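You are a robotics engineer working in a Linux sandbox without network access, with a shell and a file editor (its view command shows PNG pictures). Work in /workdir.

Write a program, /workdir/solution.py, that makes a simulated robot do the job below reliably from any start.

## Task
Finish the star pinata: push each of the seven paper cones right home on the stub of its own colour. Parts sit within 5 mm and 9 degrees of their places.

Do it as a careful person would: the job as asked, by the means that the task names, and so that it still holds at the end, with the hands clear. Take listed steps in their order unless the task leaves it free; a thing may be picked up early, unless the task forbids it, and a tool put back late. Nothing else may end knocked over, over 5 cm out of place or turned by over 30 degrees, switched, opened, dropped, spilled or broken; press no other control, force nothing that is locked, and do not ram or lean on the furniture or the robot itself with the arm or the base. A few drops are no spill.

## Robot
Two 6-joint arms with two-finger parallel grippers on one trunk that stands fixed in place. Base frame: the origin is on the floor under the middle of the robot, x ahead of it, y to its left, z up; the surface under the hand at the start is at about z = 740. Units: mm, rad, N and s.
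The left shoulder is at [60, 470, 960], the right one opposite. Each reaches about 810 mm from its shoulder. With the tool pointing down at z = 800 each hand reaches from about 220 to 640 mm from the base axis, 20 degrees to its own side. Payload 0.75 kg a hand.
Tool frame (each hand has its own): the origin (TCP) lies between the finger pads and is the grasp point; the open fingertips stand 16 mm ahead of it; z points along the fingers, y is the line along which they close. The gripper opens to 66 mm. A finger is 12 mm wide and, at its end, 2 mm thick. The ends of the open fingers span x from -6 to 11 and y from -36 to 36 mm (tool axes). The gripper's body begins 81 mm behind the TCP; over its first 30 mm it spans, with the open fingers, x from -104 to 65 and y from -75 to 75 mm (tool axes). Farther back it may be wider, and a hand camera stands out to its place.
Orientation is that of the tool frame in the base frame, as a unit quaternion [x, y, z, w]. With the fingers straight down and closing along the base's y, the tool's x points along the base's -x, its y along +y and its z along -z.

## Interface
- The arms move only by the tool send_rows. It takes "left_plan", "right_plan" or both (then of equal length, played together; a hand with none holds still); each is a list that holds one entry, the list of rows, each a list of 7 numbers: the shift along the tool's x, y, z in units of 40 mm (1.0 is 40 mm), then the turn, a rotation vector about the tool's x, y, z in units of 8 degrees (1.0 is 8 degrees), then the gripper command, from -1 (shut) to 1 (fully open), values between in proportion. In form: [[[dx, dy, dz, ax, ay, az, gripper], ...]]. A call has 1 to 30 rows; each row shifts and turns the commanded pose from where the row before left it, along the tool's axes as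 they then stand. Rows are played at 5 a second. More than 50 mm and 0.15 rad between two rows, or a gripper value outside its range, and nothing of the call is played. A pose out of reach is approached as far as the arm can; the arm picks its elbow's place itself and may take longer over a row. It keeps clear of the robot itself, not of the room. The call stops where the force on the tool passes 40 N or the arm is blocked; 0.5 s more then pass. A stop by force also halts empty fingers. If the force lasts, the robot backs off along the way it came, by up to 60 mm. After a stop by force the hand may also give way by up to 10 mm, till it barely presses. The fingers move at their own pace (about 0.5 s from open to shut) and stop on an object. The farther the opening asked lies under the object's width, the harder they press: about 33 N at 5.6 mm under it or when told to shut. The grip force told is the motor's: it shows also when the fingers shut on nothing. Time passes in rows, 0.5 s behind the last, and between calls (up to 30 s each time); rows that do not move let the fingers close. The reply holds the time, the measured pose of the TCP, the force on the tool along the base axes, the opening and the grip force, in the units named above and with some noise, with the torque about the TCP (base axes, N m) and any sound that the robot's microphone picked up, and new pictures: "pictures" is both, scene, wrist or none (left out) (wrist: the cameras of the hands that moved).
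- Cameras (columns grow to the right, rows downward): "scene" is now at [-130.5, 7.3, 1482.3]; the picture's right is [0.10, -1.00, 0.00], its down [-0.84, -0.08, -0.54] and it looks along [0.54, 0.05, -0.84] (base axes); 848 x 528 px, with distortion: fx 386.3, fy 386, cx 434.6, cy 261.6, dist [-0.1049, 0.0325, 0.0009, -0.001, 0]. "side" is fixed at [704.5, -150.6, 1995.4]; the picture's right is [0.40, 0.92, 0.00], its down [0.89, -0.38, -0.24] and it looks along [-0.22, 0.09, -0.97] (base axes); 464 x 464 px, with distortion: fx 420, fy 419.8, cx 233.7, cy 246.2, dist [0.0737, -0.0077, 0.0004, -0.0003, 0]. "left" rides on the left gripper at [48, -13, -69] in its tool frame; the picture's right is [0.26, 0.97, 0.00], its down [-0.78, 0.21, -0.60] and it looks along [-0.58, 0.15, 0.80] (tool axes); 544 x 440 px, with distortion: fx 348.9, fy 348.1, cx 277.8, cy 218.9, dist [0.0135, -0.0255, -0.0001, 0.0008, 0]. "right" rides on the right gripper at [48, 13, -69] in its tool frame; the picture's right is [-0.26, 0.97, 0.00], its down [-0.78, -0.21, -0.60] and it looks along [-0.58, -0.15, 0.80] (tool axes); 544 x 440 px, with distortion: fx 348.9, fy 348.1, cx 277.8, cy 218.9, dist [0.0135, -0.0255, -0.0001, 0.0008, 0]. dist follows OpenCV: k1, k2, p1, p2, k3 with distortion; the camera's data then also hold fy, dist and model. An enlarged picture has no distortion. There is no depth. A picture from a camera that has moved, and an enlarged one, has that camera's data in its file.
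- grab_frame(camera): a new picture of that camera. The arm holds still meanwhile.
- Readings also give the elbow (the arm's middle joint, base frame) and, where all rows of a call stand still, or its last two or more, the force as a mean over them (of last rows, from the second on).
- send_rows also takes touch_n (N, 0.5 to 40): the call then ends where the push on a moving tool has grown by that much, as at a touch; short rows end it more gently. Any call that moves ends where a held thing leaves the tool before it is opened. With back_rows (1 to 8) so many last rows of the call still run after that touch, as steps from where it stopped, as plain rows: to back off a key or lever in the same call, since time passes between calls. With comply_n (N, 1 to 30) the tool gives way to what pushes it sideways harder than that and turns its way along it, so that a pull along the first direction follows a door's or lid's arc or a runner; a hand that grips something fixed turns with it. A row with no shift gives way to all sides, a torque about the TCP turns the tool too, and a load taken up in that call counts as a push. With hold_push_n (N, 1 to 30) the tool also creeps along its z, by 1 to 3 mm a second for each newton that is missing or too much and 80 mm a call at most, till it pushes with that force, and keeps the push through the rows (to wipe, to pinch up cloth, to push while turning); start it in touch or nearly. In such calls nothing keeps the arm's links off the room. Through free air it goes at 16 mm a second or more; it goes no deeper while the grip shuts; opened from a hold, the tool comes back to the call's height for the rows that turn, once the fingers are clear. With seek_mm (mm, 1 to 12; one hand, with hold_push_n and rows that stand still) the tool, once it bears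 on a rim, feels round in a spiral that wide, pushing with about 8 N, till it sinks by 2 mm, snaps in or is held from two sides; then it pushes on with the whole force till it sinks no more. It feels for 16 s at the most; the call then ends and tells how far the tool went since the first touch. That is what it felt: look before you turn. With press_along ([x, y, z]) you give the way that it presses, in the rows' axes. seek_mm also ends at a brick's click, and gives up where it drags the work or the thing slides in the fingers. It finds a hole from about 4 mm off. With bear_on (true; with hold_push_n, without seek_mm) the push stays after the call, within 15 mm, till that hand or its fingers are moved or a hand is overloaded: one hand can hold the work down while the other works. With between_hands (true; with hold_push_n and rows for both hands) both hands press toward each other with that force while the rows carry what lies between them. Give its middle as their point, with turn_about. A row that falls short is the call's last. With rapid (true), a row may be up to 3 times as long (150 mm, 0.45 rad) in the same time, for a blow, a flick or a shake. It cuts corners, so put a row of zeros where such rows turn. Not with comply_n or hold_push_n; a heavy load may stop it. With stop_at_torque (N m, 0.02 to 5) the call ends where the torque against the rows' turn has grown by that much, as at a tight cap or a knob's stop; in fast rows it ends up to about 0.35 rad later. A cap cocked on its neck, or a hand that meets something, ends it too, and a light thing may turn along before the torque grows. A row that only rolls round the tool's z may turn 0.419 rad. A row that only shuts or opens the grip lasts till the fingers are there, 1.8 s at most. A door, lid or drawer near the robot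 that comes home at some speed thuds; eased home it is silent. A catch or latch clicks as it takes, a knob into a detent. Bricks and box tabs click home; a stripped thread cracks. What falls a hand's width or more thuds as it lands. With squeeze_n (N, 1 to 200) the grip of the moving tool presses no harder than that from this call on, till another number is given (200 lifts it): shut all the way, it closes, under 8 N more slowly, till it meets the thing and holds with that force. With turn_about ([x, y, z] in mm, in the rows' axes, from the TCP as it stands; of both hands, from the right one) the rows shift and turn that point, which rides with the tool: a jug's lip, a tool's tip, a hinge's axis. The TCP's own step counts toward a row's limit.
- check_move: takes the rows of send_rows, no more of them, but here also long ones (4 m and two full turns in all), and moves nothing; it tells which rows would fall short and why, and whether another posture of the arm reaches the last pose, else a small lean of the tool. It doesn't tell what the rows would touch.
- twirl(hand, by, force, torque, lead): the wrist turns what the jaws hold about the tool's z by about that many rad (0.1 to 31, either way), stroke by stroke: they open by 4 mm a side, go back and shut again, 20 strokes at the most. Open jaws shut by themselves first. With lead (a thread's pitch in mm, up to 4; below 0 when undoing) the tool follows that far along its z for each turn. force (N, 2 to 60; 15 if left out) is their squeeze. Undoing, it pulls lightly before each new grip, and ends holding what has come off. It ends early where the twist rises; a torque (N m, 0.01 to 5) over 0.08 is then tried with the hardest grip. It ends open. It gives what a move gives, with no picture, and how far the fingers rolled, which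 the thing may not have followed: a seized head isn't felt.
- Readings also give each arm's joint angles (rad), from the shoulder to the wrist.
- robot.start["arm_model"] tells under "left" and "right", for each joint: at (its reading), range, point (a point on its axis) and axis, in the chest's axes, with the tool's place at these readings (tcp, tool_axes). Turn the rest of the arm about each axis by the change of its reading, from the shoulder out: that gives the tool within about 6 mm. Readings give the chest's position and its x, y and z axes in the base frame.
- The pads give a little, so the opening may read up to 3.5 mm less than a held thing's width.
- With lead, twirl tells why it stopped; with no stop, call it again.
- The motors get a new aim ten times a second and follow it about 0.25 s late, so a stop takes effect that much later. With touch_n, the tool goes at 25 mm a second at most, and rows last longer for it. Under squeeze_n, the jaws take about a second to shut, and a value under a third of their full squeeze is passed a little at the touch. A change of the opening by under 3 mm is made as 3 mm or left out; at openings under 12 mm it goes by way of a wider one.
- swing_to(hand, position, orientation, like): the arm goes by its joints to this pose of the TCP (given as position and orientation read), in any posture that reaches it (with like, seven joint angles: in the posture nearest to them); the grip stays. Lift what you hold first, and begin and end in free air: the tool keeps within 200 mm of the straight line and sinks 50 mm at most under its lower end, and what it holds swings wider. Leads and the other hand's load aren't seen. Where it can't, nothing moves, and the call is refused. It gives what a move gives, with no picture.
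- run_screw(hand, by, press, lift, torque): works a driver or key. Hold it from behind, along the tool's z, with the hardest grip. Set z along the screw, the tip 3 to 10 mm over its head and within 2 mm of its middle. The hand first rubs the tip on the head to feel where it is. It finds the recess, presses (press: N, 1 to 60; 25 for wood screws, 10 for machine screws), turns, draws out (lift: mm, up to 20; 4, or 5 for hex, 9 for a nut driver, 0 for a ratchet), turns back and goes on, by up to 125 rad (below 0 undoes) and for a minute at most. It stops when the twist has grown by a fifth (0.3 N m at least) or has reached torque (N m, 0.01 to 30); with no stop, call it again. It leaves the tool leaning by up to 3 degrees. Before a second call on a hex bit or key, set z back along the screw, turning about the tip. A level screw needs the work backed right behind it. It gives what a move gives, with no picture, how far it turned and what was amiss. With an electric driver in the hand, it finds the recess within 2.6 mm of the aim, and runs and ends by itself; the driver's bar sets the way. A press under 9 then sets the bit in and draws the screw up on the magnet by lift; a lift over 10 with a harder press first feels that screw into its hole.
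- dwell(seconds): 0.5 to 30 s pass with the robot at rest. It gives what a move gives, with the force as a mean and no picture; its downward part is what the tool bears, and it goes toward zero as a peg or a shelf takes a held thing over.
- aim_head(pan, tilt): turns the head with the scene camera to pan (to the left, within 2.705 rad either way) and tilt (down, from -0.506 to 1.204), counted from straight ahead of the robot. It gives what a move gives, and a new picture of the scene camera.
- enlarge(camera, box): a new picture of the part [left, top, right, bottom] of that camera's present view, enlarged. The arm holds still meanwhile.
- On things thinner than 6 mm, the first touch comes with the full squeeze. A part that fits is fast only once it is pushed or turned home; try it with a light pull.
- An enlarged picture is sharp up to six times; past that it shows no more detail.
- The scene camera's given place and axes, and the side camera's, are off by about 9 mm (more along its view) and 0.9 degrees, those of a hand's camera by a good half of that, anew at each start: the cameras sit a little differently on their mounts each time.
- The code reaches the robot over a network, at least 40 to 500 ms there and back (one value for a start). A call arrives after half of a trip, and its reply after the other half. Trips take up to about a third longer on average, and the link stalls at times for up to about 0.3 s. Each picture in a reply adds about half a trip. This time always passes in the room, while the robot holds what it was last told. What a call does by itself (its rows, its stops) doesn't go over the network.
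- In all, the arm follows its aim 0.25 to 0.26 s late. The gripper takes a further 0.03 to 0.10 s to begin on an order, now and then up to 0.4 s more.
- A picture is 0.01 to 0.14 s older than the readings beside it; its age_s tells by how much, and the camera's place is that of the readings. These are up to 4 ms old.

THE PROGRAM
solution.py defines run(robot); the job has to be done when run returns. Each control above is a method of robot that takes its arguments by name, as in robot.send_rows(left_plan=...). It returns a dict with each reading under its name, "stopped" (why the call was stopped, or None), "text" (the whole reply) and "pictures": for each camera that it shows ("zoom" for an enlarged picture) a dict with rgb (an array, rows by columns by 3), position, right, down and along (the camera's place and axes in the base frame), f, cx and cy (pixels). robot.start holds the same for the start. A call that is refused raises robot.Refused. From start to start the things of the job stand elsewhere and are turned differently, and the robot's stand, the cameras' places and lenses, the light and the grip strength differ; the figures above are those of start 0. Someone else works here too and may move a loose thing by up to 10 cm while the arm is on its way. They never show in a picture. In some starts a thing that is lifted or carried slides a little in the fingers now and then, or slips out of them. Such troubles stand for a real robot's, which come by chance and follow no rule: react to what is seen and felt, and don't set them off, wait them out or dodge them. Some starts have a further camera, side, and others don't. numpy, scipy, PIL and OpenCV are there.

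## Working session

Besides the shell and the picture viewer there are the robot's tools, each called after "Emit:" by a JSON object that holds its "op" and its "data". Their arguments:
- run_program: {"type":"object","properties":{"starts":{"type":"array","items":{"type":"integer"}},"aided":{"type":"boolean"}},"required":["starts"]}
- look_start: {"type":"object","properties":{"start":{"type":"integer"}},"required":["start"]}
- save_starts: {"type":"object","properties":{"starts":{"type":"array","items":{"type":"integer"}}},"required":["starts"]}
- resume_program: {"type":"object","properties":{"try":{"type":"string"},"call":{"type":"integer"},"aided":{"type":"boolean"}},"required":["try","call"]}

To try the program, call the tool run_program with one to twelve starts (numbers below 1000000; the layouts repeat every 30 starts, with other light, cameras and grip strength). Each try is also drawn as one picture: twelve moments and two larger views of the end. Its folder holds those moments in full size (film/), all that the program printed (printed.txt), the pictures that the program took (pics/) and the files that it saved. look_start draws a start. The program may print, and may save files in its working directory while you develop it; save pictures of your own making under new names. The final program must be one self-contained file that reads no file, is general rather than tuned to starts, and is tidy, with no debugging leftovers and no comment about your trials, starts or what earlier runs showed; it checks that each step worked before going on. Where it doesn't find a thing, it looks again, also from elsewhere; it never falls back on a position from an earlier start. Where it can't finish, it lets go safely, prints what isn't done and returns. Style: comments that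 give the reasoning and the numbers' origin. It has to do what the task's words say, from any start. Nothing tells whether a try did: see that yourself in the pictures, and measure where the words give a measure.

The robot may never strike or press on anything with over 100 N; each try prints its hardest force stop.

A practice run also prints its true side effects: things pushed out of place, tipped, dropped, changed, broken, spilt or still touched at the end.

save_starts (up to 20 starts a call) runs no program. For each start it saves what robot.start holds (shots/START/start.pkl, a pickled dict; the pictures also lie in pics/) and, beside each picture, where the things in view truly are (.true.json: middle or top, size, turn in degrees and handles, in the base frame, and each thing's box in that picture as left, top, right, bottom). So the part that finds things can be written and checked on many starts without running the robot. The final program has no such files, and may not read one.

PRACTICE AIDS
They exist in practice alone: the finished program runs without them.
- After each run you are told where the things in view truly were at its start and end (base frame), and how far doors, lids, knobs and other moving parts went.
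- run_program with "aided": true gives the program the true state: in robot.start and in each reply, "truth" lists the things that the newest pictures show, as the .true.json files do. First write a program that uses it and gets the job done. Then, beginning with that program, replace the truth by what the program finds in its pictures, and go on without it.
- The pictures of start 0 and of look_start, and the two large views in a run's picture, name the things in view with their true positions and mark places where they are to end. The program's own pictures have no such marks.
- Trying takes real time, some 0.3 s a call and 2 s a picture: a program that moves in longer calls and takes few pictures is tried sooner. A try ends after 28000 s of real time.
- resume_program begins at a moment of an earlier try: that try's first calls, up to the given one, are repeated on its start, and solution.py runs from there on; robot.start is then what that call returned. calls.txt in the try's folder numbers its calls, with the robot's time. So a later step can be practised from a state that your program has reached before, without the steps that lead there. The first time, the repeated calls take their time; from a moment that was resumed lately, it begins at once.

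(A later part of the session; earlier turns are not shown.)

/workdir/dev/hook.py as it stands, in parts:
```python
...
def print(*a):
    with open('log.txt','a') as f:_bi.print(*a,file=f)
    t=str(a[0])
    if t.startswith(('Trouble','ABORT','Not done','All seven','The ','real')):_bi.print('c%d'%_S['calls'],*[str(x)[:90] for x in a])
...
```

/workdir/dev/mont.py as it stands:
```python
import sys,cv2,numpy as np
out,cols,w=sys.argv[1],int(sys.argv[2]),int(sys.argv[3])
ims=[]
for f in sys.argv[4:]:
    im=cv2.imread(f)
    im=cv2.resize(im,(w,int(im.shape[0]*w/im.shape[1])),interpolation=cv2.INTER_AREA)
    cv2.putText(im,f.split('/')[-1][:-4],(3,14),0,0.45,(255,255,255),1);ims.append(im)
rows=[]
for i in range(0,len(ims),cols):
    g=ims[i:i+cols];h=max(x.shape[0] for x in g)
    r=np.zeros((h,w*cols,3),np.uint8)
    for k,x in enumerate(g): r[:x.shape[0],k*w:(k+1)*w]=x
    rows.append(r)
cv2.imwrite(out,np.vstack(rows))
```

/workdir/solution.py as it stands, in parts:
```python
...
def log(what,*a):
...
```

```bash
cd /workdir && grep -h "push\|Trouble" runs/021_start1/printed.txt runs/021_start4/printed.txt | cut -c1-200 | head -90
```

```text
c150 t236 push yellow [ 0.1 -0.5 27.6] [ 0.6 -0. ] lag [0.6 0.2 0.5] F [0.3, -7.2, -2.3] true [-0.5 -1.9 28.4] 67
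c155 t241 push yellow [ 1.1  0.3 21.5] [0.2 0.1] lag [ 7.1  4.7 -2.9] F [0.2, -5.3, -1.4] true [-1.2 -1.  21.5] 67
c157 t243 push yellow [ 1.1  0.3 20.2] [0.4 0.1] lag [ 9.   5.6 -3.7] F [-0.2, -7.6, -1.2] true [-0.8 -1.3 19.9] 67
c163 t250 push yellow [-0.9 -0.3  2.5] [1.1 1.2] lag [ 9.6  4.  -3.3] F [-3.1, 0.0, -5.5] true [-0.8  2.2  3.7] 67
c202 t319 push green [ 0.3 -0.1 27.4] [-0.2 -0. ] lag [-0.3 -0.4 -0. ] F [-2.5, -2.8, -0.6] true [-3.1 -1.  27.5] 67
c211 t329 push green [ 1.1 -0.1  3. ] [-0.3 -0.1] lag [-0.7  4.8 -2.1] F [0.5, -3.8, -2.0] true [-3.3 -0.2  2.8] 66
c213 t331 push green [0.6 0.1 0.9] [0.4 0. ] lag [-0.1  5.  -2.7] F [-1.1, -4.4, -1.3] true [-3.7 -0.2  1.9] 67
c254 t393 push orange [ 0.3 -0.4 27.7] [0.2 0.4] lag [-0.4  0.3  0.2] F [8.3, 5.6, -1.8] true [-2.  -1.3 27.6] 67
c258 t398 push orange [ 0.9 -0.5 25.7] [-2.5  0. ] lag [-7.7  4.5 -3.4] F [8.5, 4.5, -2.5] true [-2.8 -3.6 25.5] 65
c260 t400 push orange [ 1.6 -0.  23.5] [-10.6   0.4] lag [-8.5  4.7 -4. ] F [9.1, 5.5, -1.9] true [-9.5 -7.8 22.1] 59
Trouble: the orange cone has caught on its stub.
c285 t435 push orange [-0.5  0.2 27.1] [-0.1 -0. ] lag [ 0.1 -0.4 -0.3] F [5.5, 2.8, -3.4] true [-1.5 -0.6 26. ] 68
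c294 t445 push orange [-0.3 -0.2  3.2] [0.2 1. ] lag [-4.3  4.5 -2.1] F [-2.2, -2.0, -2.6] true [-1.2  1.   2.7] 67
c296 t447 push orange [-0.1 -0.3  1.4] [0.2 0.7] lag [-5.4  4.1 -3.1] F [0.8, -0.5, -3.9] true [-0.6  0.5  1.6] 67
c298 t449 push orange [ 0.1 -0.2  1.4] [0.3 0.8] lag [-7.3  4.7 -3.6] F [1.5, -1.5, -4.4] true [-0.6  0.5  1.6] 67
c340 t518 push pink [-0.1  0.2 28.8] [-0.2 -0.1] lag [ 1.4 -0.5 -0.4] F [0.3, 5.7, -2.4] true [-0.5  1.1 28.5] 68
c344 t523 push pink [ 1.1  0.1 23.9] [-0.8  0.1] lag [ 6.8 -4.1 -1.9] F [0.5, 8.7, -3.4] true [-0.3  0.9 23.7] 68
c348 t527 push pink [ 0.1  0.5 14. ] [-0.2 -0.5] lag [ 8.  -3.6 -1.7] F [1.1, 9.5, -3.6] true [ 0.2 -0.6 14.2] 68
c353 t533 push pink [-0.3 -0.1  0.9] [-0.4 -0.5] lag [ 7.6 -4.2 -3.2] F [-1.0, 2.5, -3.5] true [-0.5 -0.2  1.9] 68
c392 t606 push purple [ 1.7 -0.5 26.9] [-0.5  0.1] lag [ 0.8 -0.2  1.2] F [-4.4, 3.3, 0.7] true [-0.9 -1.5 27.6] 67
c401 t616 push purple [ 1.6 -0.1  4.3] [-4.2  0.2] lag [-0.3 -5.2 -1.7] F [0.8, 4.0, -1.2] true [-2.6 -0.9  4.6] 66
c404 t619 push purple [0.8 0.5 1. ] [-1.4 -0.6] lag [ 0.2 -4.7 -0.5] F [6.2, 1.1, 1.4] true [-0.   0.1  0.3] 68
c442 t688 push blue [ 1.   1.1 27.4] [-0.2  0.1] lag [-0.1 -0.4  1.3] F [6.3, -3.9, -2.8] true [ 1.   1.9 27. ] 68
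c446 t692 push blue [ 0.4  0.3 24.6] [-8.5  1. ] lag [-6.6 -4.6 -3.4] F [1.8, -0.2, -1.6] true [-4.7  8.4 23.3] 63
c449 t696 push blue [ 1.1  0.2 20.3] [-15.9   0.7] lag [-8.9 -5.8 -3.6] F [9.4, -4.3, -1.8] true [-8.4 13.6 16.9] 59
Trouble: the blue cone has caught on its stub.
c501 t793 push blue [-0.1  0.6 28.2] [-0.2  0.1] lag [-0.2 -0.4  0.1] F [6.5, -3.8, -2.1] true [ 0.2  1.6 27.5] 69
c505 t797 push blue [ 0.9  0.6 25.7] [-1.1  0.9] lag [-7.9 -4.3 -2.6] F [7.9, -4.4, -0.3] true [ 0.3  1.7 25. ] 69
c512 t805 push blue [-1.  -0.2  2.8] [-0.1 -0.3] lag [-5.6 -5.  -2.8] F [-2.8, 4.0, -3.8] true [-0.5 -0.4  1.7] 68
c514 t807 push blue [ 0.2 -0.5  1.9] [-0.3  0.1] lag [-7.8 -4.7 -3.8] F [-1.2, 3.2, 1.6] true [ 0.4 -0.4  1.3] 68
c550 t872 push red [ 0.   0.2 28.6] [0.7 0. ] lag [-0.1  0.2 -1.1] F [-1.0, -0.9, 1.8] true [-5.3 -0.7 29.4] 3
c556 t878 push red [ 2.4  0.5 17.6] [-12.9  -1.5] lag [-1.2  0.3 -8.3] F [1.8, -3.3, 5.4] true [-13.    0.8  15.4] 14
Trouble: the red cone has caught on its stub.
c576 t908 push red [-0.6 -0.2 26.2] [ 1.  -0.1] lag [ 0.6 -0.1  0.4] F [-3.1, 3.2, -0.6] true [-4.5 -0.2 27.4] 2
c584 t917 push red [2.4 0.6 7.2] [-3.1 -0.3] lag [-0.6  0.9 -7.1] F [2.4, -4.2, 5.1] true [-5.4  1.6  8.4] 6
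c587 t920 push red [ 0.5  0.9 -0.1] [ 1.8 -0.2] lag [-0.2  0.  -5.5] F [6.3, -7.5, -0.4] true [-2.7  0.8  1.4] 2
c115 t158 push yellow [ 0.8 -0.1 28.5] [-0.1  0.3] lag [ 1.3 -0.4  0.1] F [-0.8, 2.8, -0.2] true [ 0.5 -0.9 28.3] 69
c121 t164 push yellow [ 0.2  0.2 16.2] [0.6 0.2] lag [ 7.1  0.6 -2.4] F [-2.3, 1.7, 0.1] true [ 1.   0.7 16.2] 69
c126 t169 push yellow [0.2 0.3 1.6] [ 1.7 -0.4] lag [ 5.7  0.7 -2.3] F [-0.7, -2.4, 5.8] true [2.2 1.2 0.5] 70
c128 t171 push yellow [1.  0.3 1.5] [ 0.7 -0.7] lag [ 8.8  0.3 -3.4] F [-2.6, 2.9, 2.5] true [1.3 1.2 0.9] 69
Trouble: the green stub is not before the cone.
Trouble: the green stub is not before the cone.
c211 t311 push green [ 0.7 -0.3 25.9] [0.1 0. ] lag [-0.8 -1.2  1.2] F [2.3, 3.1, -1.1] true [-0.8  0.8 25. ] 67
c220 t321 push green [ 0.2 -0.4  0.9] [ 0.4 -0.6] lag [ 1.   3.  -1.2] F [-0.6, -2.0, 0.9] true [0.  0.5 0.4] 68
c265 t394 push pink [-1.9  2.2 31.4] [-0.4  0.6] lag [ 3.7 -2.2 -1.3] F [-3.0, -4.9, -1.5] true [-7.9  8.7 31.4] 66
c267 t396 push pink [-1.8  3.1 31.2] [-1.1  0.5] lag [ 5.5 -5.1 -1.9] F [3.0, 11.1, -1.0] true [-7.   8.7 31.1] 65
c269 t398 push pink [-1.9  3.4 31. ] [-1.5  0.9] lag [ 7.4 -7.4 -3.6] F [3.0, 12.1, -0.3] true [-7.   8.7 31.1] 65
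c271 t400 push pink [-1.5  3.8 30.8] [-1.7  1.3] lag [  9.  -10.   -5.1] F [2.8, 12.6, 0.8] true [-8.1 10.1 31. ] 65
Trouble: the pink cone has caught on its stub.
c329 t486 push orange [ 0.6 -0.5 27.6] [-0.2  0.3] lag [-0.1  0.9  0.4] F [-0.4, 0.3, 0.7] true [-0.9  0.2 27.5] 67
c335 t492 push orange [ 0.1 -0.2 13.5] [-0.3  0.2] lag [-2.3  4.1 -1.4] F [2.2, 1.0, 1.4] true [-1.3  0.3 13.2] 67
c340 t497 push orange [-0.1 -0.2  1.2] [0.  0.8] lag [-3.   5.8 -1.9] F [2.8, -2.1, -0.6] true [-1.   1.8  0.6] 67
c381 t560 push pink [ 3.1  1.3 30.1] [ 0.2 -0.3] lag [ 0.8 -3.7  1.7] F [3.1, 10.1, -1.2] true [ 2.3  0.7 30.1] 67
c390 t569 push pink [ 1.3 -0.3  3. ] [ 0.1 -0.8] lag [ 2.8 -5.3 -1.8] F [0.3, 3.5, -4.0] true [-1.3 -1.3  2.6] 67
c392 t571 push pink [ 0.  -0.1  1.3] [ 0.1 -0.6] lag [ 2.9 -5.5 -2. ] F [4.1, 10.5, -3.4] true [-0.8  0.6  1. ] 67
c394 t573 push pink [-0.1 -0.1  1.2] [ 0.1 -0.9] lag [ 5.6 -7.5 -4.3] F [-3.2, -3.3, -2.8] true [-0.8 -1.5  1. ] 67
c435 t641 push purple [-0.6 -1.2 28.3] [ 0.  -0.2] lag [-0.8 -0.4 -1.4] F [-6.1, 5.4, -0.6] true [-0.7 -1.3 28. ] 69
c444 t650 push purple [ 0.2 -0.3  7.4] [-0.7  0.2] lag [-5.7 -7.4 -3.1] F [-1.9, 4.1, 0.1] true [-0.5  2.1  7. ] 68
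c446 t652 push purple [-0.1 -0.2  3.1] [-0.5  0.1] lag [-4.6 -6.7 -3.4] F [2.5, -0.5, 1.8] true [-0.   2.2  3. ] 68
c448 t654 push purple [ 0.5 -0.7  1.2] [-0.1  0.7] lag [-5.3 -6.8 -3.1] F [1.5, 0.4, 1.8] true [0.3 1.2 1. ] 69
c511 t756 push blue [-0.8 -0.1 27.5] [0.1 0. ] lag [ 0.3 -0.6 -0.4] F [0.8, 0.7, -2.9] true [ 0.3  0.8 27.9] 69
c516 t761 push blue [ 0.6  0.  21.6] [-0.5 -0.5] lag [-6.7 -5.9 -3.1] F [1.8, 0.4, -1.0] true [ 0.4 -0.  22.6] 68
c518 t763 push blue [ 0.4  0.1 19.7] [-0.4 -0.4] lag [-7.8 -6.8 -3.6] F [6.1, -2.3, -1.2] true [ 0.5  0.6 20.3] 68
c522 t768 push blue [-0.2 -0.7 11.4] [-0.3  0. ] lag [-9.2 -7.5 -4.4] F [6.6, -3.5, -2.2] true [-0.2  1.  10.6] 69
Trouble: the blue cone has caught on its stub.
c544 t802 push blue [-0.3 -1.7 27.2] [0.3 0.1] lag [-0.7  0.  -1.8] F [1.0, -0.5, 1.6] true [ 0.1  0.7 27.2] 70
c553 t811 push blue [ 0.2 -0.1  1.6] [ 0.5 -0.1] lag [-2.4 -3.  -1.6] F [1.8, -0.1, 0.1] true [1.5 1.4 1.5] 70
c555 t813 push blue [1.3 0.4 1. ] [0.2 0. ] lag [-4.8 -4.3 -1.3] F [8.5, -6.2, 0.2] true [2.4 1.4 1.1] 70
Trouble: the red stub is not before the cone.
Trouble: the red stub is not before the cone.
c620 t912 push red [ 1.   0.1 26.7] [-0.   0.1] lag [-0.4  0.6  0.4] F [0.4, -0.2, 0.7] true [-4.5  5.  26.4] 4
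c624 t916 push red [ 1.4  0.4 24.1] [-2.2  0. ] lag [-0.4 -0.2 -8.3] F [1.4, -2.4, 3.5] true [-5.7  5.7 23.4] 6
c626 t918 push red [ 1.6  0.3 21.6] [-4.4 -0.5] lag [ 0.  -0.3 -9.4] F [1.4, -1.9, 4.5] true [-6.2  7.7 20.4] 8
c630 t922 push red [ 0.  -0.1 14.3] [-4.7 -0.6] lag [  0.1  -0.3 -12.3] F [2.2, -2.6, 4.3] true [-6.9  6.4 13.4] 9
Trouble: the red cone has caught on its stub.
c652 t953 push red [ 1.   0.1 24. ] [-0.3 -0.6] lag [-0.5  0.6  3.2] F [-2.7, 6.2, 0.1] true [-2.9 -0.8 24.4] 3
c661 t962 push red [0.1 0.8 2.2] [-0.2 -0.4] lag [-0.7 -0.5 -5.3] F [2.4, -1.3, 3.9] true [-2.4  1.4  2.4] 3
c663 t964 push red [0.8 1.  1.7] [-0.6 -0.5] lag [-0.6 -0.4 -7. ] F [3.6, -4.1, 5.7] true [-2.4  1.4  1.4] 2
c665 t966 push red [1.7 1.2 1.4] [ 0.1 -0.2] lag [-1.4  0.  -8. ] F [5.6, -7.8, 4.1] true [-1.2  0.7  0.4] 2
```

```bash
cd /workdir && cat > dev/pushstat.py <<'E'
import re,sys,glob,numpy as np
np.set_printoptions(precision=1,suppress=True,linewidth=200)
rows=[]
for f in sorted(glob.glob(f'runs/{sys.argv[1]}_*/printed.txt')+glob.glob(f'runs/{sys.argv[1]}_*/log.txt')):
    last=None;out=[]
    for l in open(f):
        m=re.match(r'c(\d+) t\d+ push (\w+) \[(.*?)\] \[(.*?)\] lag.*true \[(.*?)\] (\d+)',l)
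        if m:
            c=int(m[1]);p,t,tr=(np.array(m[k].split(),float) for k in (3,4,5))
            if (last is None or c-last>16) and m[2]!='red' and abs(tr[0])<6:
                out.append((m[2][:2],tr[0]-1.056*(int(m[6])-68)-p[0],int(m[6])-68-t[0]))
            last=c
    print(f.split('/')[1],' '.join(f'{a}{b:+.1f}/{c:+.0f}' for a,b,c in out));rows+=[o[1:] for o in out]
print(np.mean(rows,0),np.std(rows,0))
E
python3 dev/pushstat.py 021
```

```text
021_start0 
021_start1 ye+0.5/-2 gr-2.3/-1 or-1.2/-1 or-1.0/+0 pi-0.4/+0 pu-1.5/-0 bl+0.0/+0 bl-0.8/+1
021_start10 ye-0.4/-2
021_start14 ye+0.4/-1 gr-0.4/+2 or-1.4/+0 pi-1.6/+1 pu-0.3/+0 bl-2.2/+0
021_start17 ye-0.4/-0 gr-1.7/+0 or-1.6/+1 or+1.2/-0 bl-1.5/+0 bl-1.1/-0 pi+0.9/-0 pi-2.5/-0 pi-1.5/+0 pi+0.3/-0 pi+0.0/-0 pu-2.0/-5
021_start21 ye-1.0/+0 or-1.7/-1 or-1.3/-1 or-1.4/+0 pi-0.9/+1 gr-1.1/-1 pu-0.7/+0 bl+0.8/+0
021_start26 ye+0.4/-2 gr-0.1/-3 pi-0.1/+0 pu-2.0/-1 bl-1.6/+1 or-0.8/+1
021_start4 ye-1.4/+1 gr-0.4/-1 or-0.4/-1 pi+0.3/-1 pu-1.2/+1 bl+0.0/+1 bl-1.7/+2
021_start5 ye-1.0/-1 ye-3.8/+0 ye-2.8/+1 gr-1.0/+0 or-1.0/+0 pi-1.1/-0 bl+0.7/-1 ye-2.0/-1 ye-0.3/-1 pu-1.2/+0
021_start6 ye+0.8/-2 gr-1.0/-0 gr-0.8/+0 pi-0.8/-0 pu-0.5/+1 bl-1.0/+0 bl-1.3/+0 bl+0.4/+0 or-1.5/+1
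021_start8 ye-0.3/-0 gr-2.3/-1 gr-0.4/-1 or-2.1/-0 or-1.7/+0 pi-1.3/-0 pu-0.9/-1 bl-1.5/+0
021_start9 ye+0.0/+1 ye+2.0/-1 gr-1.3/-1 or-0.7/-1 or+0.1/+0 or-1.1/+1 or+0.1/-0 pi-0.2/-0 pi+0.3/+1 pu-0.7/+1 bl-0.7/+1
[-0.8 -0.2] [1. 1.]
```

```bash
cd /workdir && ls runs/021_start1/v*.jpg | sed -n '20,40p' | tr '\n' ' '; python3 dev/mont.py /tmp/m.jpg 3 544 runs/021_start1/v25[1-9]_ball.jpg runs/021_start1/v26[0]_ball.jpg runs/021_start1/v54[0-9]_ball.jpg runs/021_start1/v550_ball.jpg 2>&1 | tail -1
```

```text
runs/021_start1/v141_held.jpg runs/021_start1/v144_ball.jpg runs/021_start1/v144_held.jpg runs/021_start1/v150_ball.jpg runs/021_start1/v150_held.jpg runs/021_start1/v155_ball.jpg runs/021_start1/v155_held.jpg runs/021_start1/v157_ball.jpg runs/021_start1/v157_held.jpg runs/021_start1/v163_ball.jpg runs/021_start1/v163_held.jpg runs/021_start1/v179_green.jpg runs/021_start1/v183_green.jpg runs/021_start1/v185_green.jpg runs/021_start1/v189_held.jpg runs/021_start1/v191_ball.jpg runs/021_start1/v191_held.jpg runs/021_start1/v194_ball.jpg runs/021_start1/v194_held.jpg runs/021_start1/v196_ball.jpg runs/021_start1/v196_held.jpg 
```

View /tmp/m.jpg

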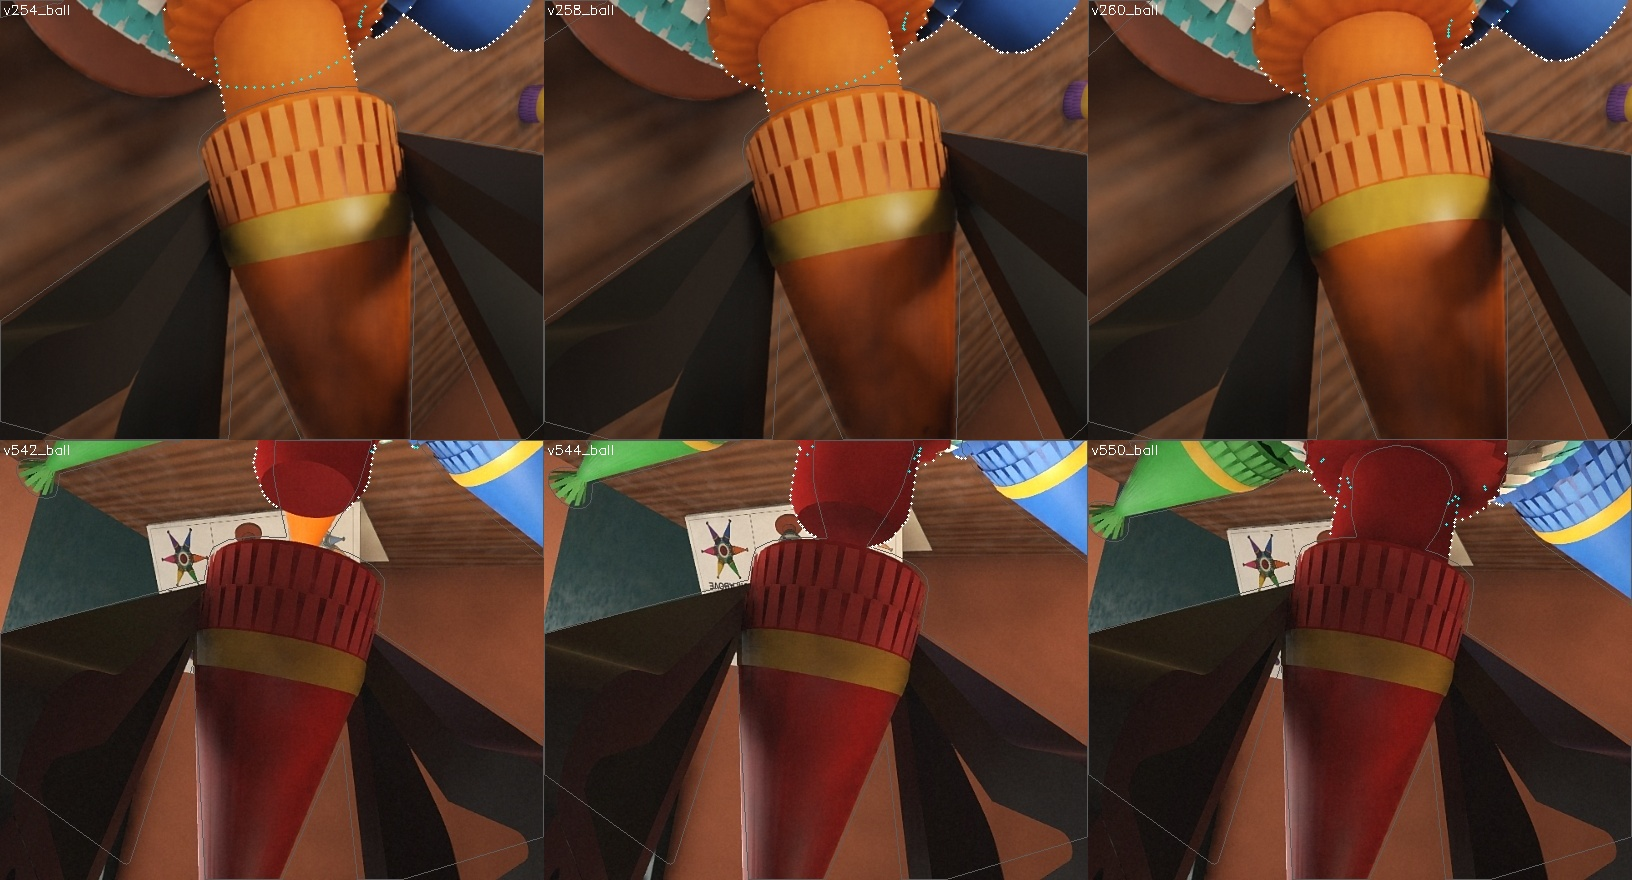

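```bash
cd /workdir && for s in 1 4 5 6 9 21 26; do echo "== $s"; awk '/plan red/{p=1} p' runs/021_start$s/printed.txt | grep -v "SURVEY\|true ball\| ball 0\|see_held\|see_cone" | cut -c1-150 | head -9; grep errors runs/021_start$s/printed.txt | tail -2 | cut -c1-120; done
```

```text
== 1
c521 t816 plan red left 28 [-41.1  22.2 142.  -52.7 -37.3  18.5]
c538 t858 see_ball 0.85 [ 0.9 -1.2  1.7] [-0.4 -1.1 -0.1]
c542 t863 see_ball 0.85 [ 0.  -0.5  0.9] [0.2 0.2 0.3]
c544 t865 see_ball 0.88 [-0.5 -0.1 -0.1] [0.  0.2 0.2]
c550 t872 see_ball 0.67 [-0.2 -0.  -0.6] [-0.  0.  0.]
c550 t872 push red [ 0.   0.2 28.6] [0.7 0. ] lag [-0.1  0.2 -1.1] F [-1.0, -0.9, 1.8] true [-5.3 -0.7 29.4] 3
c556 t878 see_ball 0.83 [-0.2 -0.1  0.1] [-0. -0.  0.]
c556 t878 push red [ 2.4  0.5 17.6] [-12.9  -1.5] lag [-1.2  0.3 -8.3] F [1.8, -3.3, 5.4] true [-13.    0.8  15.4] 14
Trouble: the red cone has caught on its stub.
      errors left 6 [ 0.4  0.2 -0.4 -1.5  0.9 -0.4] [18.6 -1.   0.8] [-0.3  0.4  0. ]
      errors left 9 [ 0.2 -0.1 -0.2 -1.6  0.9 -0.7] [21.4 -0.2  2.2] [0.  0.5 0. ]
== 4
c562 t822 plan red left 23 [-24.2  44.7  87.9 -77.3  23.3 103.3]
c576 t850 see_ball 0.99 [ 0.7 -0.5 -1.8] [ 0.3 -0.9  0.3]
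c580 t855 see_ball 0.67 [0.6 0.6 0.6] [-0.   0.1 -0. ]
c584 t859 see_ball 0.00 [0. 0. 0.] [0. 0. 0.]
Trouble: the red stub is not before the cone.
c591 t874 see_ball 0.99 [ 1.5 -0.6 -1.4] [ 0.1 -0.8  0.2]
c596 t880 see_ball 0.67 [-0.9  2.4  1.7] [-0.  0. -0.]
c600 t884 see_ball 0.00 [0. 0. 0.] [0. 0. 0.]
Trouble: the red stub is not before the cone.
      errors left 6 [-0.4  0.5 -0.6  0.1  2.2 -1.3] [6.5 2.  4.4] [-0.1  0.5 -0. ]
      errors left 9 [-0.7  0.4 -0.8  0.4  2.5 -1.8] [9.  3.5 6.5] [ 0.   0.8 -0.1]
== 5
c646 t1054 plan red left 26 [-29.5  42.7  92.8 -71.9  35.7 106.9]
c661 t1086 see_ball 0.96 [ 0.7 -0.6 -0.9] [-0.1 -0.2  0.2]
      errors left 9 [ 0.7 -0.1  0.1 -3.1  0.8  5. ] [ 4.4  2.7 -0.6] [ 0.1 -0.3  0.1]
c668 t1095 see_ball 0.90 [ 0.3 -1.3  1.1] [ 0.   0.1 -0. ]
c671 t1098 see_ball 0.50 [-0.1  0.4  0.4] [-0.  0. -0.]
c677 t1105 see_ball 0.34 [-0.4  0.9 -0.2] [-0.  -0.1  0.2]
c677 t1105 push red [ 1.5 -0.4 27.9] [-0.2 -0. ] lag [ 0.5  0.2 -0.6] F [0.1, -2.2, 2.1] true [-4.1  1.  27.4] 2
c683 t1112 see_ball 0.00 [0. 0. 0.] [0. 0. 0.]
c683 t1112 push red [ 2.  -0.  18.2] [-14.6   1.1] lag [-0.4 -0.3 -9.9] F [1.2, -0.8, 4.7] true [-14.6   8.7  16.4] 17
      errors left 6 [ 0.7 -0.1  0.2 -3.1  0.8  4.9] [ 4.8  2.9 -3. ] [-0.  -0.6  0.1]
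      errors left 9 [ 0.7 -0.1  0.1 -3.1  0.8  5. ] [ 4.4  2.7 -0.6] [ 0.1 -0.3  0.1]
== 6
c562 t818 plan red left 17 [ -4.3  63.5  49.3 -42.6  85.3 114.2]
c576 t848 see_ball 0.99 [ 2.5 -1.1  1.9] [-1.1 -2.3 -0. ]
c579 t852 see_ball 0.57 [ 2.  -0.7 -0.6] [ 0.   0.3 -0.4]
c582 t856 see_ball 0.60 [-0.3 -0.1 -0.3] [-0.   0.3  0.3]
c588 t862 see_ball 0.50 [-0.4  0.1 -0.8] [0.  0.1 0.1]
c588 t862 push red [-2.   0.4 26.2] [2.8 0.1] lag [ 0.5 -0.4  0.6] F [-2.8, 2.2, -0.9] true [-10.3  -0.7  27.4] 6
c594 t868 see_ball 0.50 [-0.1  0.4 -0. ] [-0.   0.   0.1]
c594 t868 push red [ 1.8  0.6 14.8] [3.4 0.9] lag [-1.9  0.6 -7. ] F [3.8, -2.7, 4.9] true [-6.7 -0.8 16.4] 6
c599 t873 see_ball 0.50 [-0.1  0.3 -0. ] [-0.  0.  0.]
      errors left 6 [-0.1 -0.2 -0.  -2.5  0.2  2.4] [-4.3 -0.3 -0.9] [ 0.1 -0.3 -0. ]
      errors left 9 [-0.   0.1 -0.1 -2.4  0.2  2.4] [-5.6 -1.6  1.6] [ 0.  -0.1 -0. ]
== 9
c619 t886 plan red left 11 [-22.8  53.9  68.5 -59.6  67.9 111.5]
c635 t921 see_ball 0.97 [ 2.5 -1.4  1.1] [-0.9 -1.8 -0.3]
      errors left 9 [-2.2 -0.1 -0.6  5.4 -2.6  0.8] [-11.6  -0.5   5. ] [ 1.   0.7 -0.3]
c638 t925 see_ball 0.40 [-0.1  1.1 -1.6] [-0.1 -0.  -0. ]
c643 t929 see_ball 0.33 [ 0.3  0.  -0.1] [-0.   0.1 -0. ]
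c649 t935 see_ball 0.47 [-0.4  0.3 -1.4] [-0.1  0.2  0.1]
c649 t935 push red [-0.6 -0.4 31.3] [ 1.3 -0.2] lag [ 0.1  0.4 -3.3] F [2.9, -4.7, -0.4] true [-9.7 -1.5 32.4] 6
c655 t942 see_ball 0.40 [-0.2  0.   0.1] [-0.  0. -0.]
c655 t942 push red [ 1.4  1.  16. ] [-6.2 -0.5] lag [-1.4  0.5 -8.4] F [1.2, -1.6, 3.1] true [-14.1   1.6  16.4] 15
      errors right 9 [-0.5  0.1 -0.2  2.1  0.3  0.1] [-6.1 -5.4 -0.8] [ 0.2 -0.  -0.1]
      errors left 9 [-2.2 -0.1 -0.6  5.4 -2.6  0.8] [-11.6  -0.5   5. ] [ 1.   0.7 -0.3]
== 21
c542 t776 plan red left 30 [-21.9  27.5 127.6  59.2 -30.5 -27.5]
c559 t811 see_ball 0.99 [ 1.4 -1.  -0.5] [-0.3 -0.8 -0.1]
c563 t816 see_ball 0.67 [ 0.1 -0.1  0.1] [-0.  0. -0.]
c565 t818 see_ball 0.00 [0. 0. 0.] [0. 0. 0.]
Trouble: the red stub is not before the cone.
c572 t832 see_ball 0.99 [ 0.6 -1.3 -0.5] [-0.3 -0.8 -0. ]
      errors left 9 [-1.   0.5 -0.4  2.4 -0.1 -3.8] [-14.4   1.    2.9] [ 0.7 -0.4 -0.1]
c576 t837 see_ball 0.67 [0.7 0.4 0.3] [-0.1  0.1 -0. ]
c578 t839 see_ball 0.00 [0. 0. 0.] [0. 0. 0.]
      errors left 6 [-0.8  0.3 -0.4  2.3 -0.1 -3.5] [-15.8   0.   -0.1] [ 0.5 -0.6 -0.1]
      errors left 9 [-1.   0.5 -0.4  2.4 -0.1 -3.8] [-14.4   1.    2.9] [ 0.7 -0.4 -0.1]
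== 26
c493 t790 plan red left 28 [-23.5  22.6 142.5  59.1 -39.7 -21. ]
c509 t829 see_ball 0.98 [-0.7  1.  -0.8] [-0.1  0.2  0.1]
c514 t835 see_ball 0.50 [ 0.1 -0.3  0.6] [ 0.  0. -0.]
c517 t838 see_ball 0.00 [0. 0. 0.] [0. 0. 0.]
Trouble: the red stub is not before the cone.
c524 t852 see_ball 0.98 [-0.5  0.2 -0.2] [-0.5 -0.2 -0.3]
c527 t856 see_ball 0.50 [ 0.2 -0.3  0.6] [ 0.  0. -0.]
c529 t858 see_ball 0.00 [0. 0. 0.] [0. 0. 0.]
Trouble: the red stub is not before the cone.
      errors right 6 [ 1.5 -0.2  0.4 -3.6 -2.  -2.1] [-7.6  0.3  1. ] [-0.3 -0.3  0.2]
      errors left 9 [-0.1 -0.   0.5  0.1  1.3  3.5] [ 0.3 -3.3  4.1] [ 0.4 -0.4 -0. ]
```

```bash
cd /workdir && grep -n "see_ball\|see_held\|Trouble\|plan" runs/021_start10/printed.txt | sed -n '18,40p' | cut -c1-130; python3 dev/mont.py /tmp/m.jpg 4 400 $(ls runs/021_start10/v*_ball.jpg | sed -n '14,21p')
```

```text
53:c155 t281 see_held yellow 0.93 [-1.5  1.5  0.4] [0.5 1.1 0. ] gap 42.1
54:c155 t281 see_ball 0.89 [2.7 0.3 1.2] [-0.2 -0.2 -0.2]
55:c161 t294 see_held yellow 0.92 [-1.6  1.7 -0.2] [ 0.7  2.5 -0. ] gap 42.1
56:c161 t294 see_ball 0.69 [ 0.3 -0.2 -0.3] [0.4 0.2 0.2]
57:c164 t298 see_held yellow 0.94 [-1.7  1.7 -0.2] [ 0.7  2.7 -0. ] gap 42.1
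58:c164 t298 see_ball 0.60 [ 0.   0.3 -0.1] [ 0.   0.2 -0.1]
59:c170 t306 see_held yellow 0.93 [-2.8  1.5 -0.3] [ 0.6  3.5 -0. ] gap 42.1
60:c170 t306 see_ball 0.55 [0.1 0.2 0.4] [-0.  -0.1 -0.2]
62:c174 t311 see_held yellow 0.89 [-3.   1.5 -0.4] [ 0.6  3.8 -0. ] gap 42.1
63:c174 t311 see_ball 0.58 [ 0.4 -0.2 -0.4] [ 0.1 -0.  -0. ]
65:c177 t315 see_held yellow 0.93 [-3.   1.5 -0.4] [ 0.6  3.2 -0. ] gap 42.1
66:c177 t315 see_ball 0.77 [-0.  -0.1  0.4] [-0.  -0.  -0.2]
68:c183 t323 see_held yellow 0.90 [-3.9  1.2 -0.1] [ 0.4  4.4 -0. ] gap 42.8
69:c183 t323 see_ball 0.88 [-0.3  0.1 -0.3] [-0.2 -0.1 -0.1]
74:c196 t338 plan green right 18 [ 22.5  20.5 149.1 -45.9 -36.7   9.9]
78:c209 t379 see_held green 1.00 [-0.9 -0.5 -0. ] [-0.   0.4 -0. ] gap 42.8
79:c212 t389 see_held green 0.98 [-0.7 -0.6 -0. ] [-0.1  0.3  0. ] gap 42.8
80:c212 t389 see_ball 0.84 [ 0.7 -1.4 -1.5] [ 0.1 -0.2 -0.1]
81:c216 t400 see_held green 1.00 [-0.9 -0.7 -0.1] [-0.2  0.5  0. ] gap 42.8
82:c216 t400 see_ball 0.00 [0. 0. 0.] [0. 0. 0.]
83:c218 t403 see_held green 1.00 [-0.8 -0.7 -0.1] [-0.2  0.5  0. ] gap 42.8
84:c218 t403 see_ball 0.00 [0. 0. 0.] [0. 0. 0.]
85:Trouble: the green stub is not before the cone.
```

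View /tmp/m.jpg

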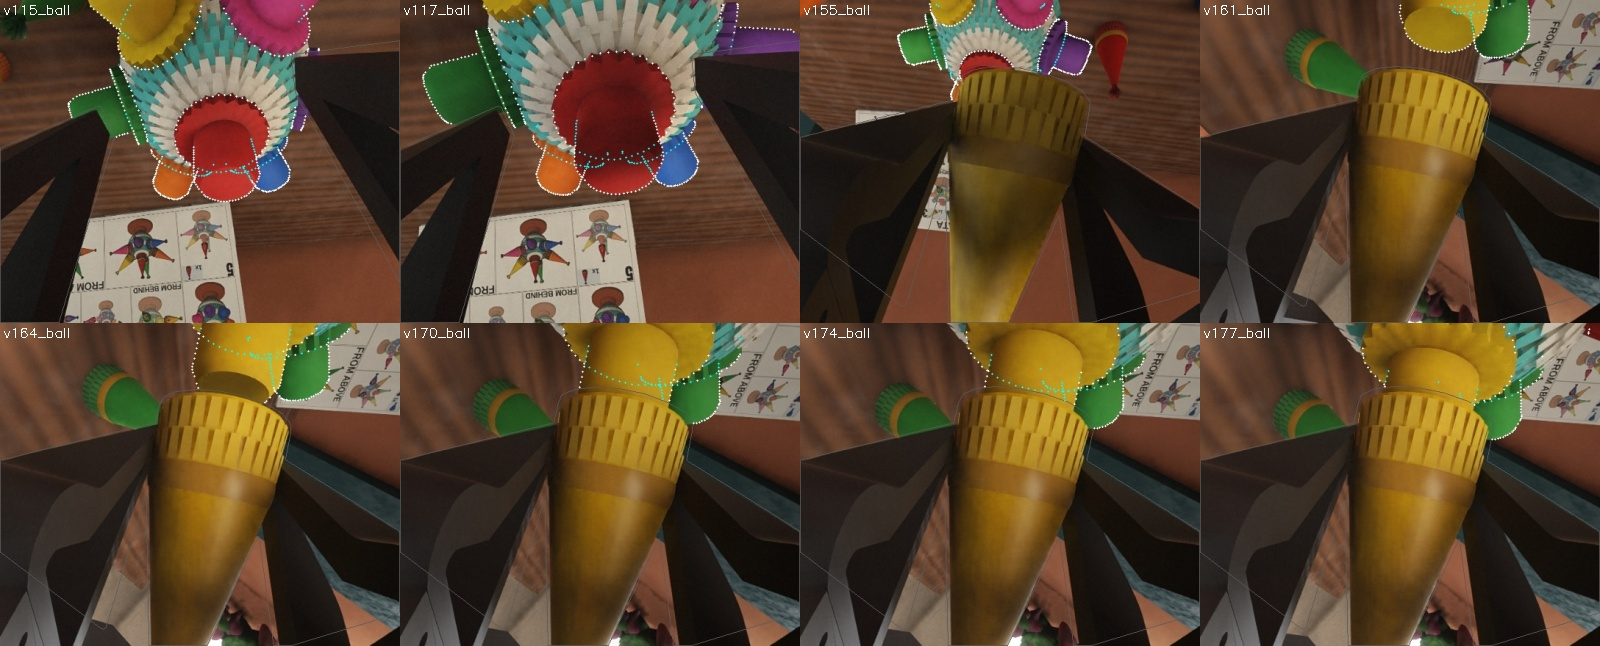

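```bash
cd /workdir && python3 dev/mont.py /tmp/m.jpg 4 400 runs/021_start10/v20[0-9]_green.jpg runs/021_start10/v21[268]_ball.jpg runs/021_start21/v56[35]_ball.jpg runs/021_start26/v517_ball.jpg
```

```text
(no output)
```

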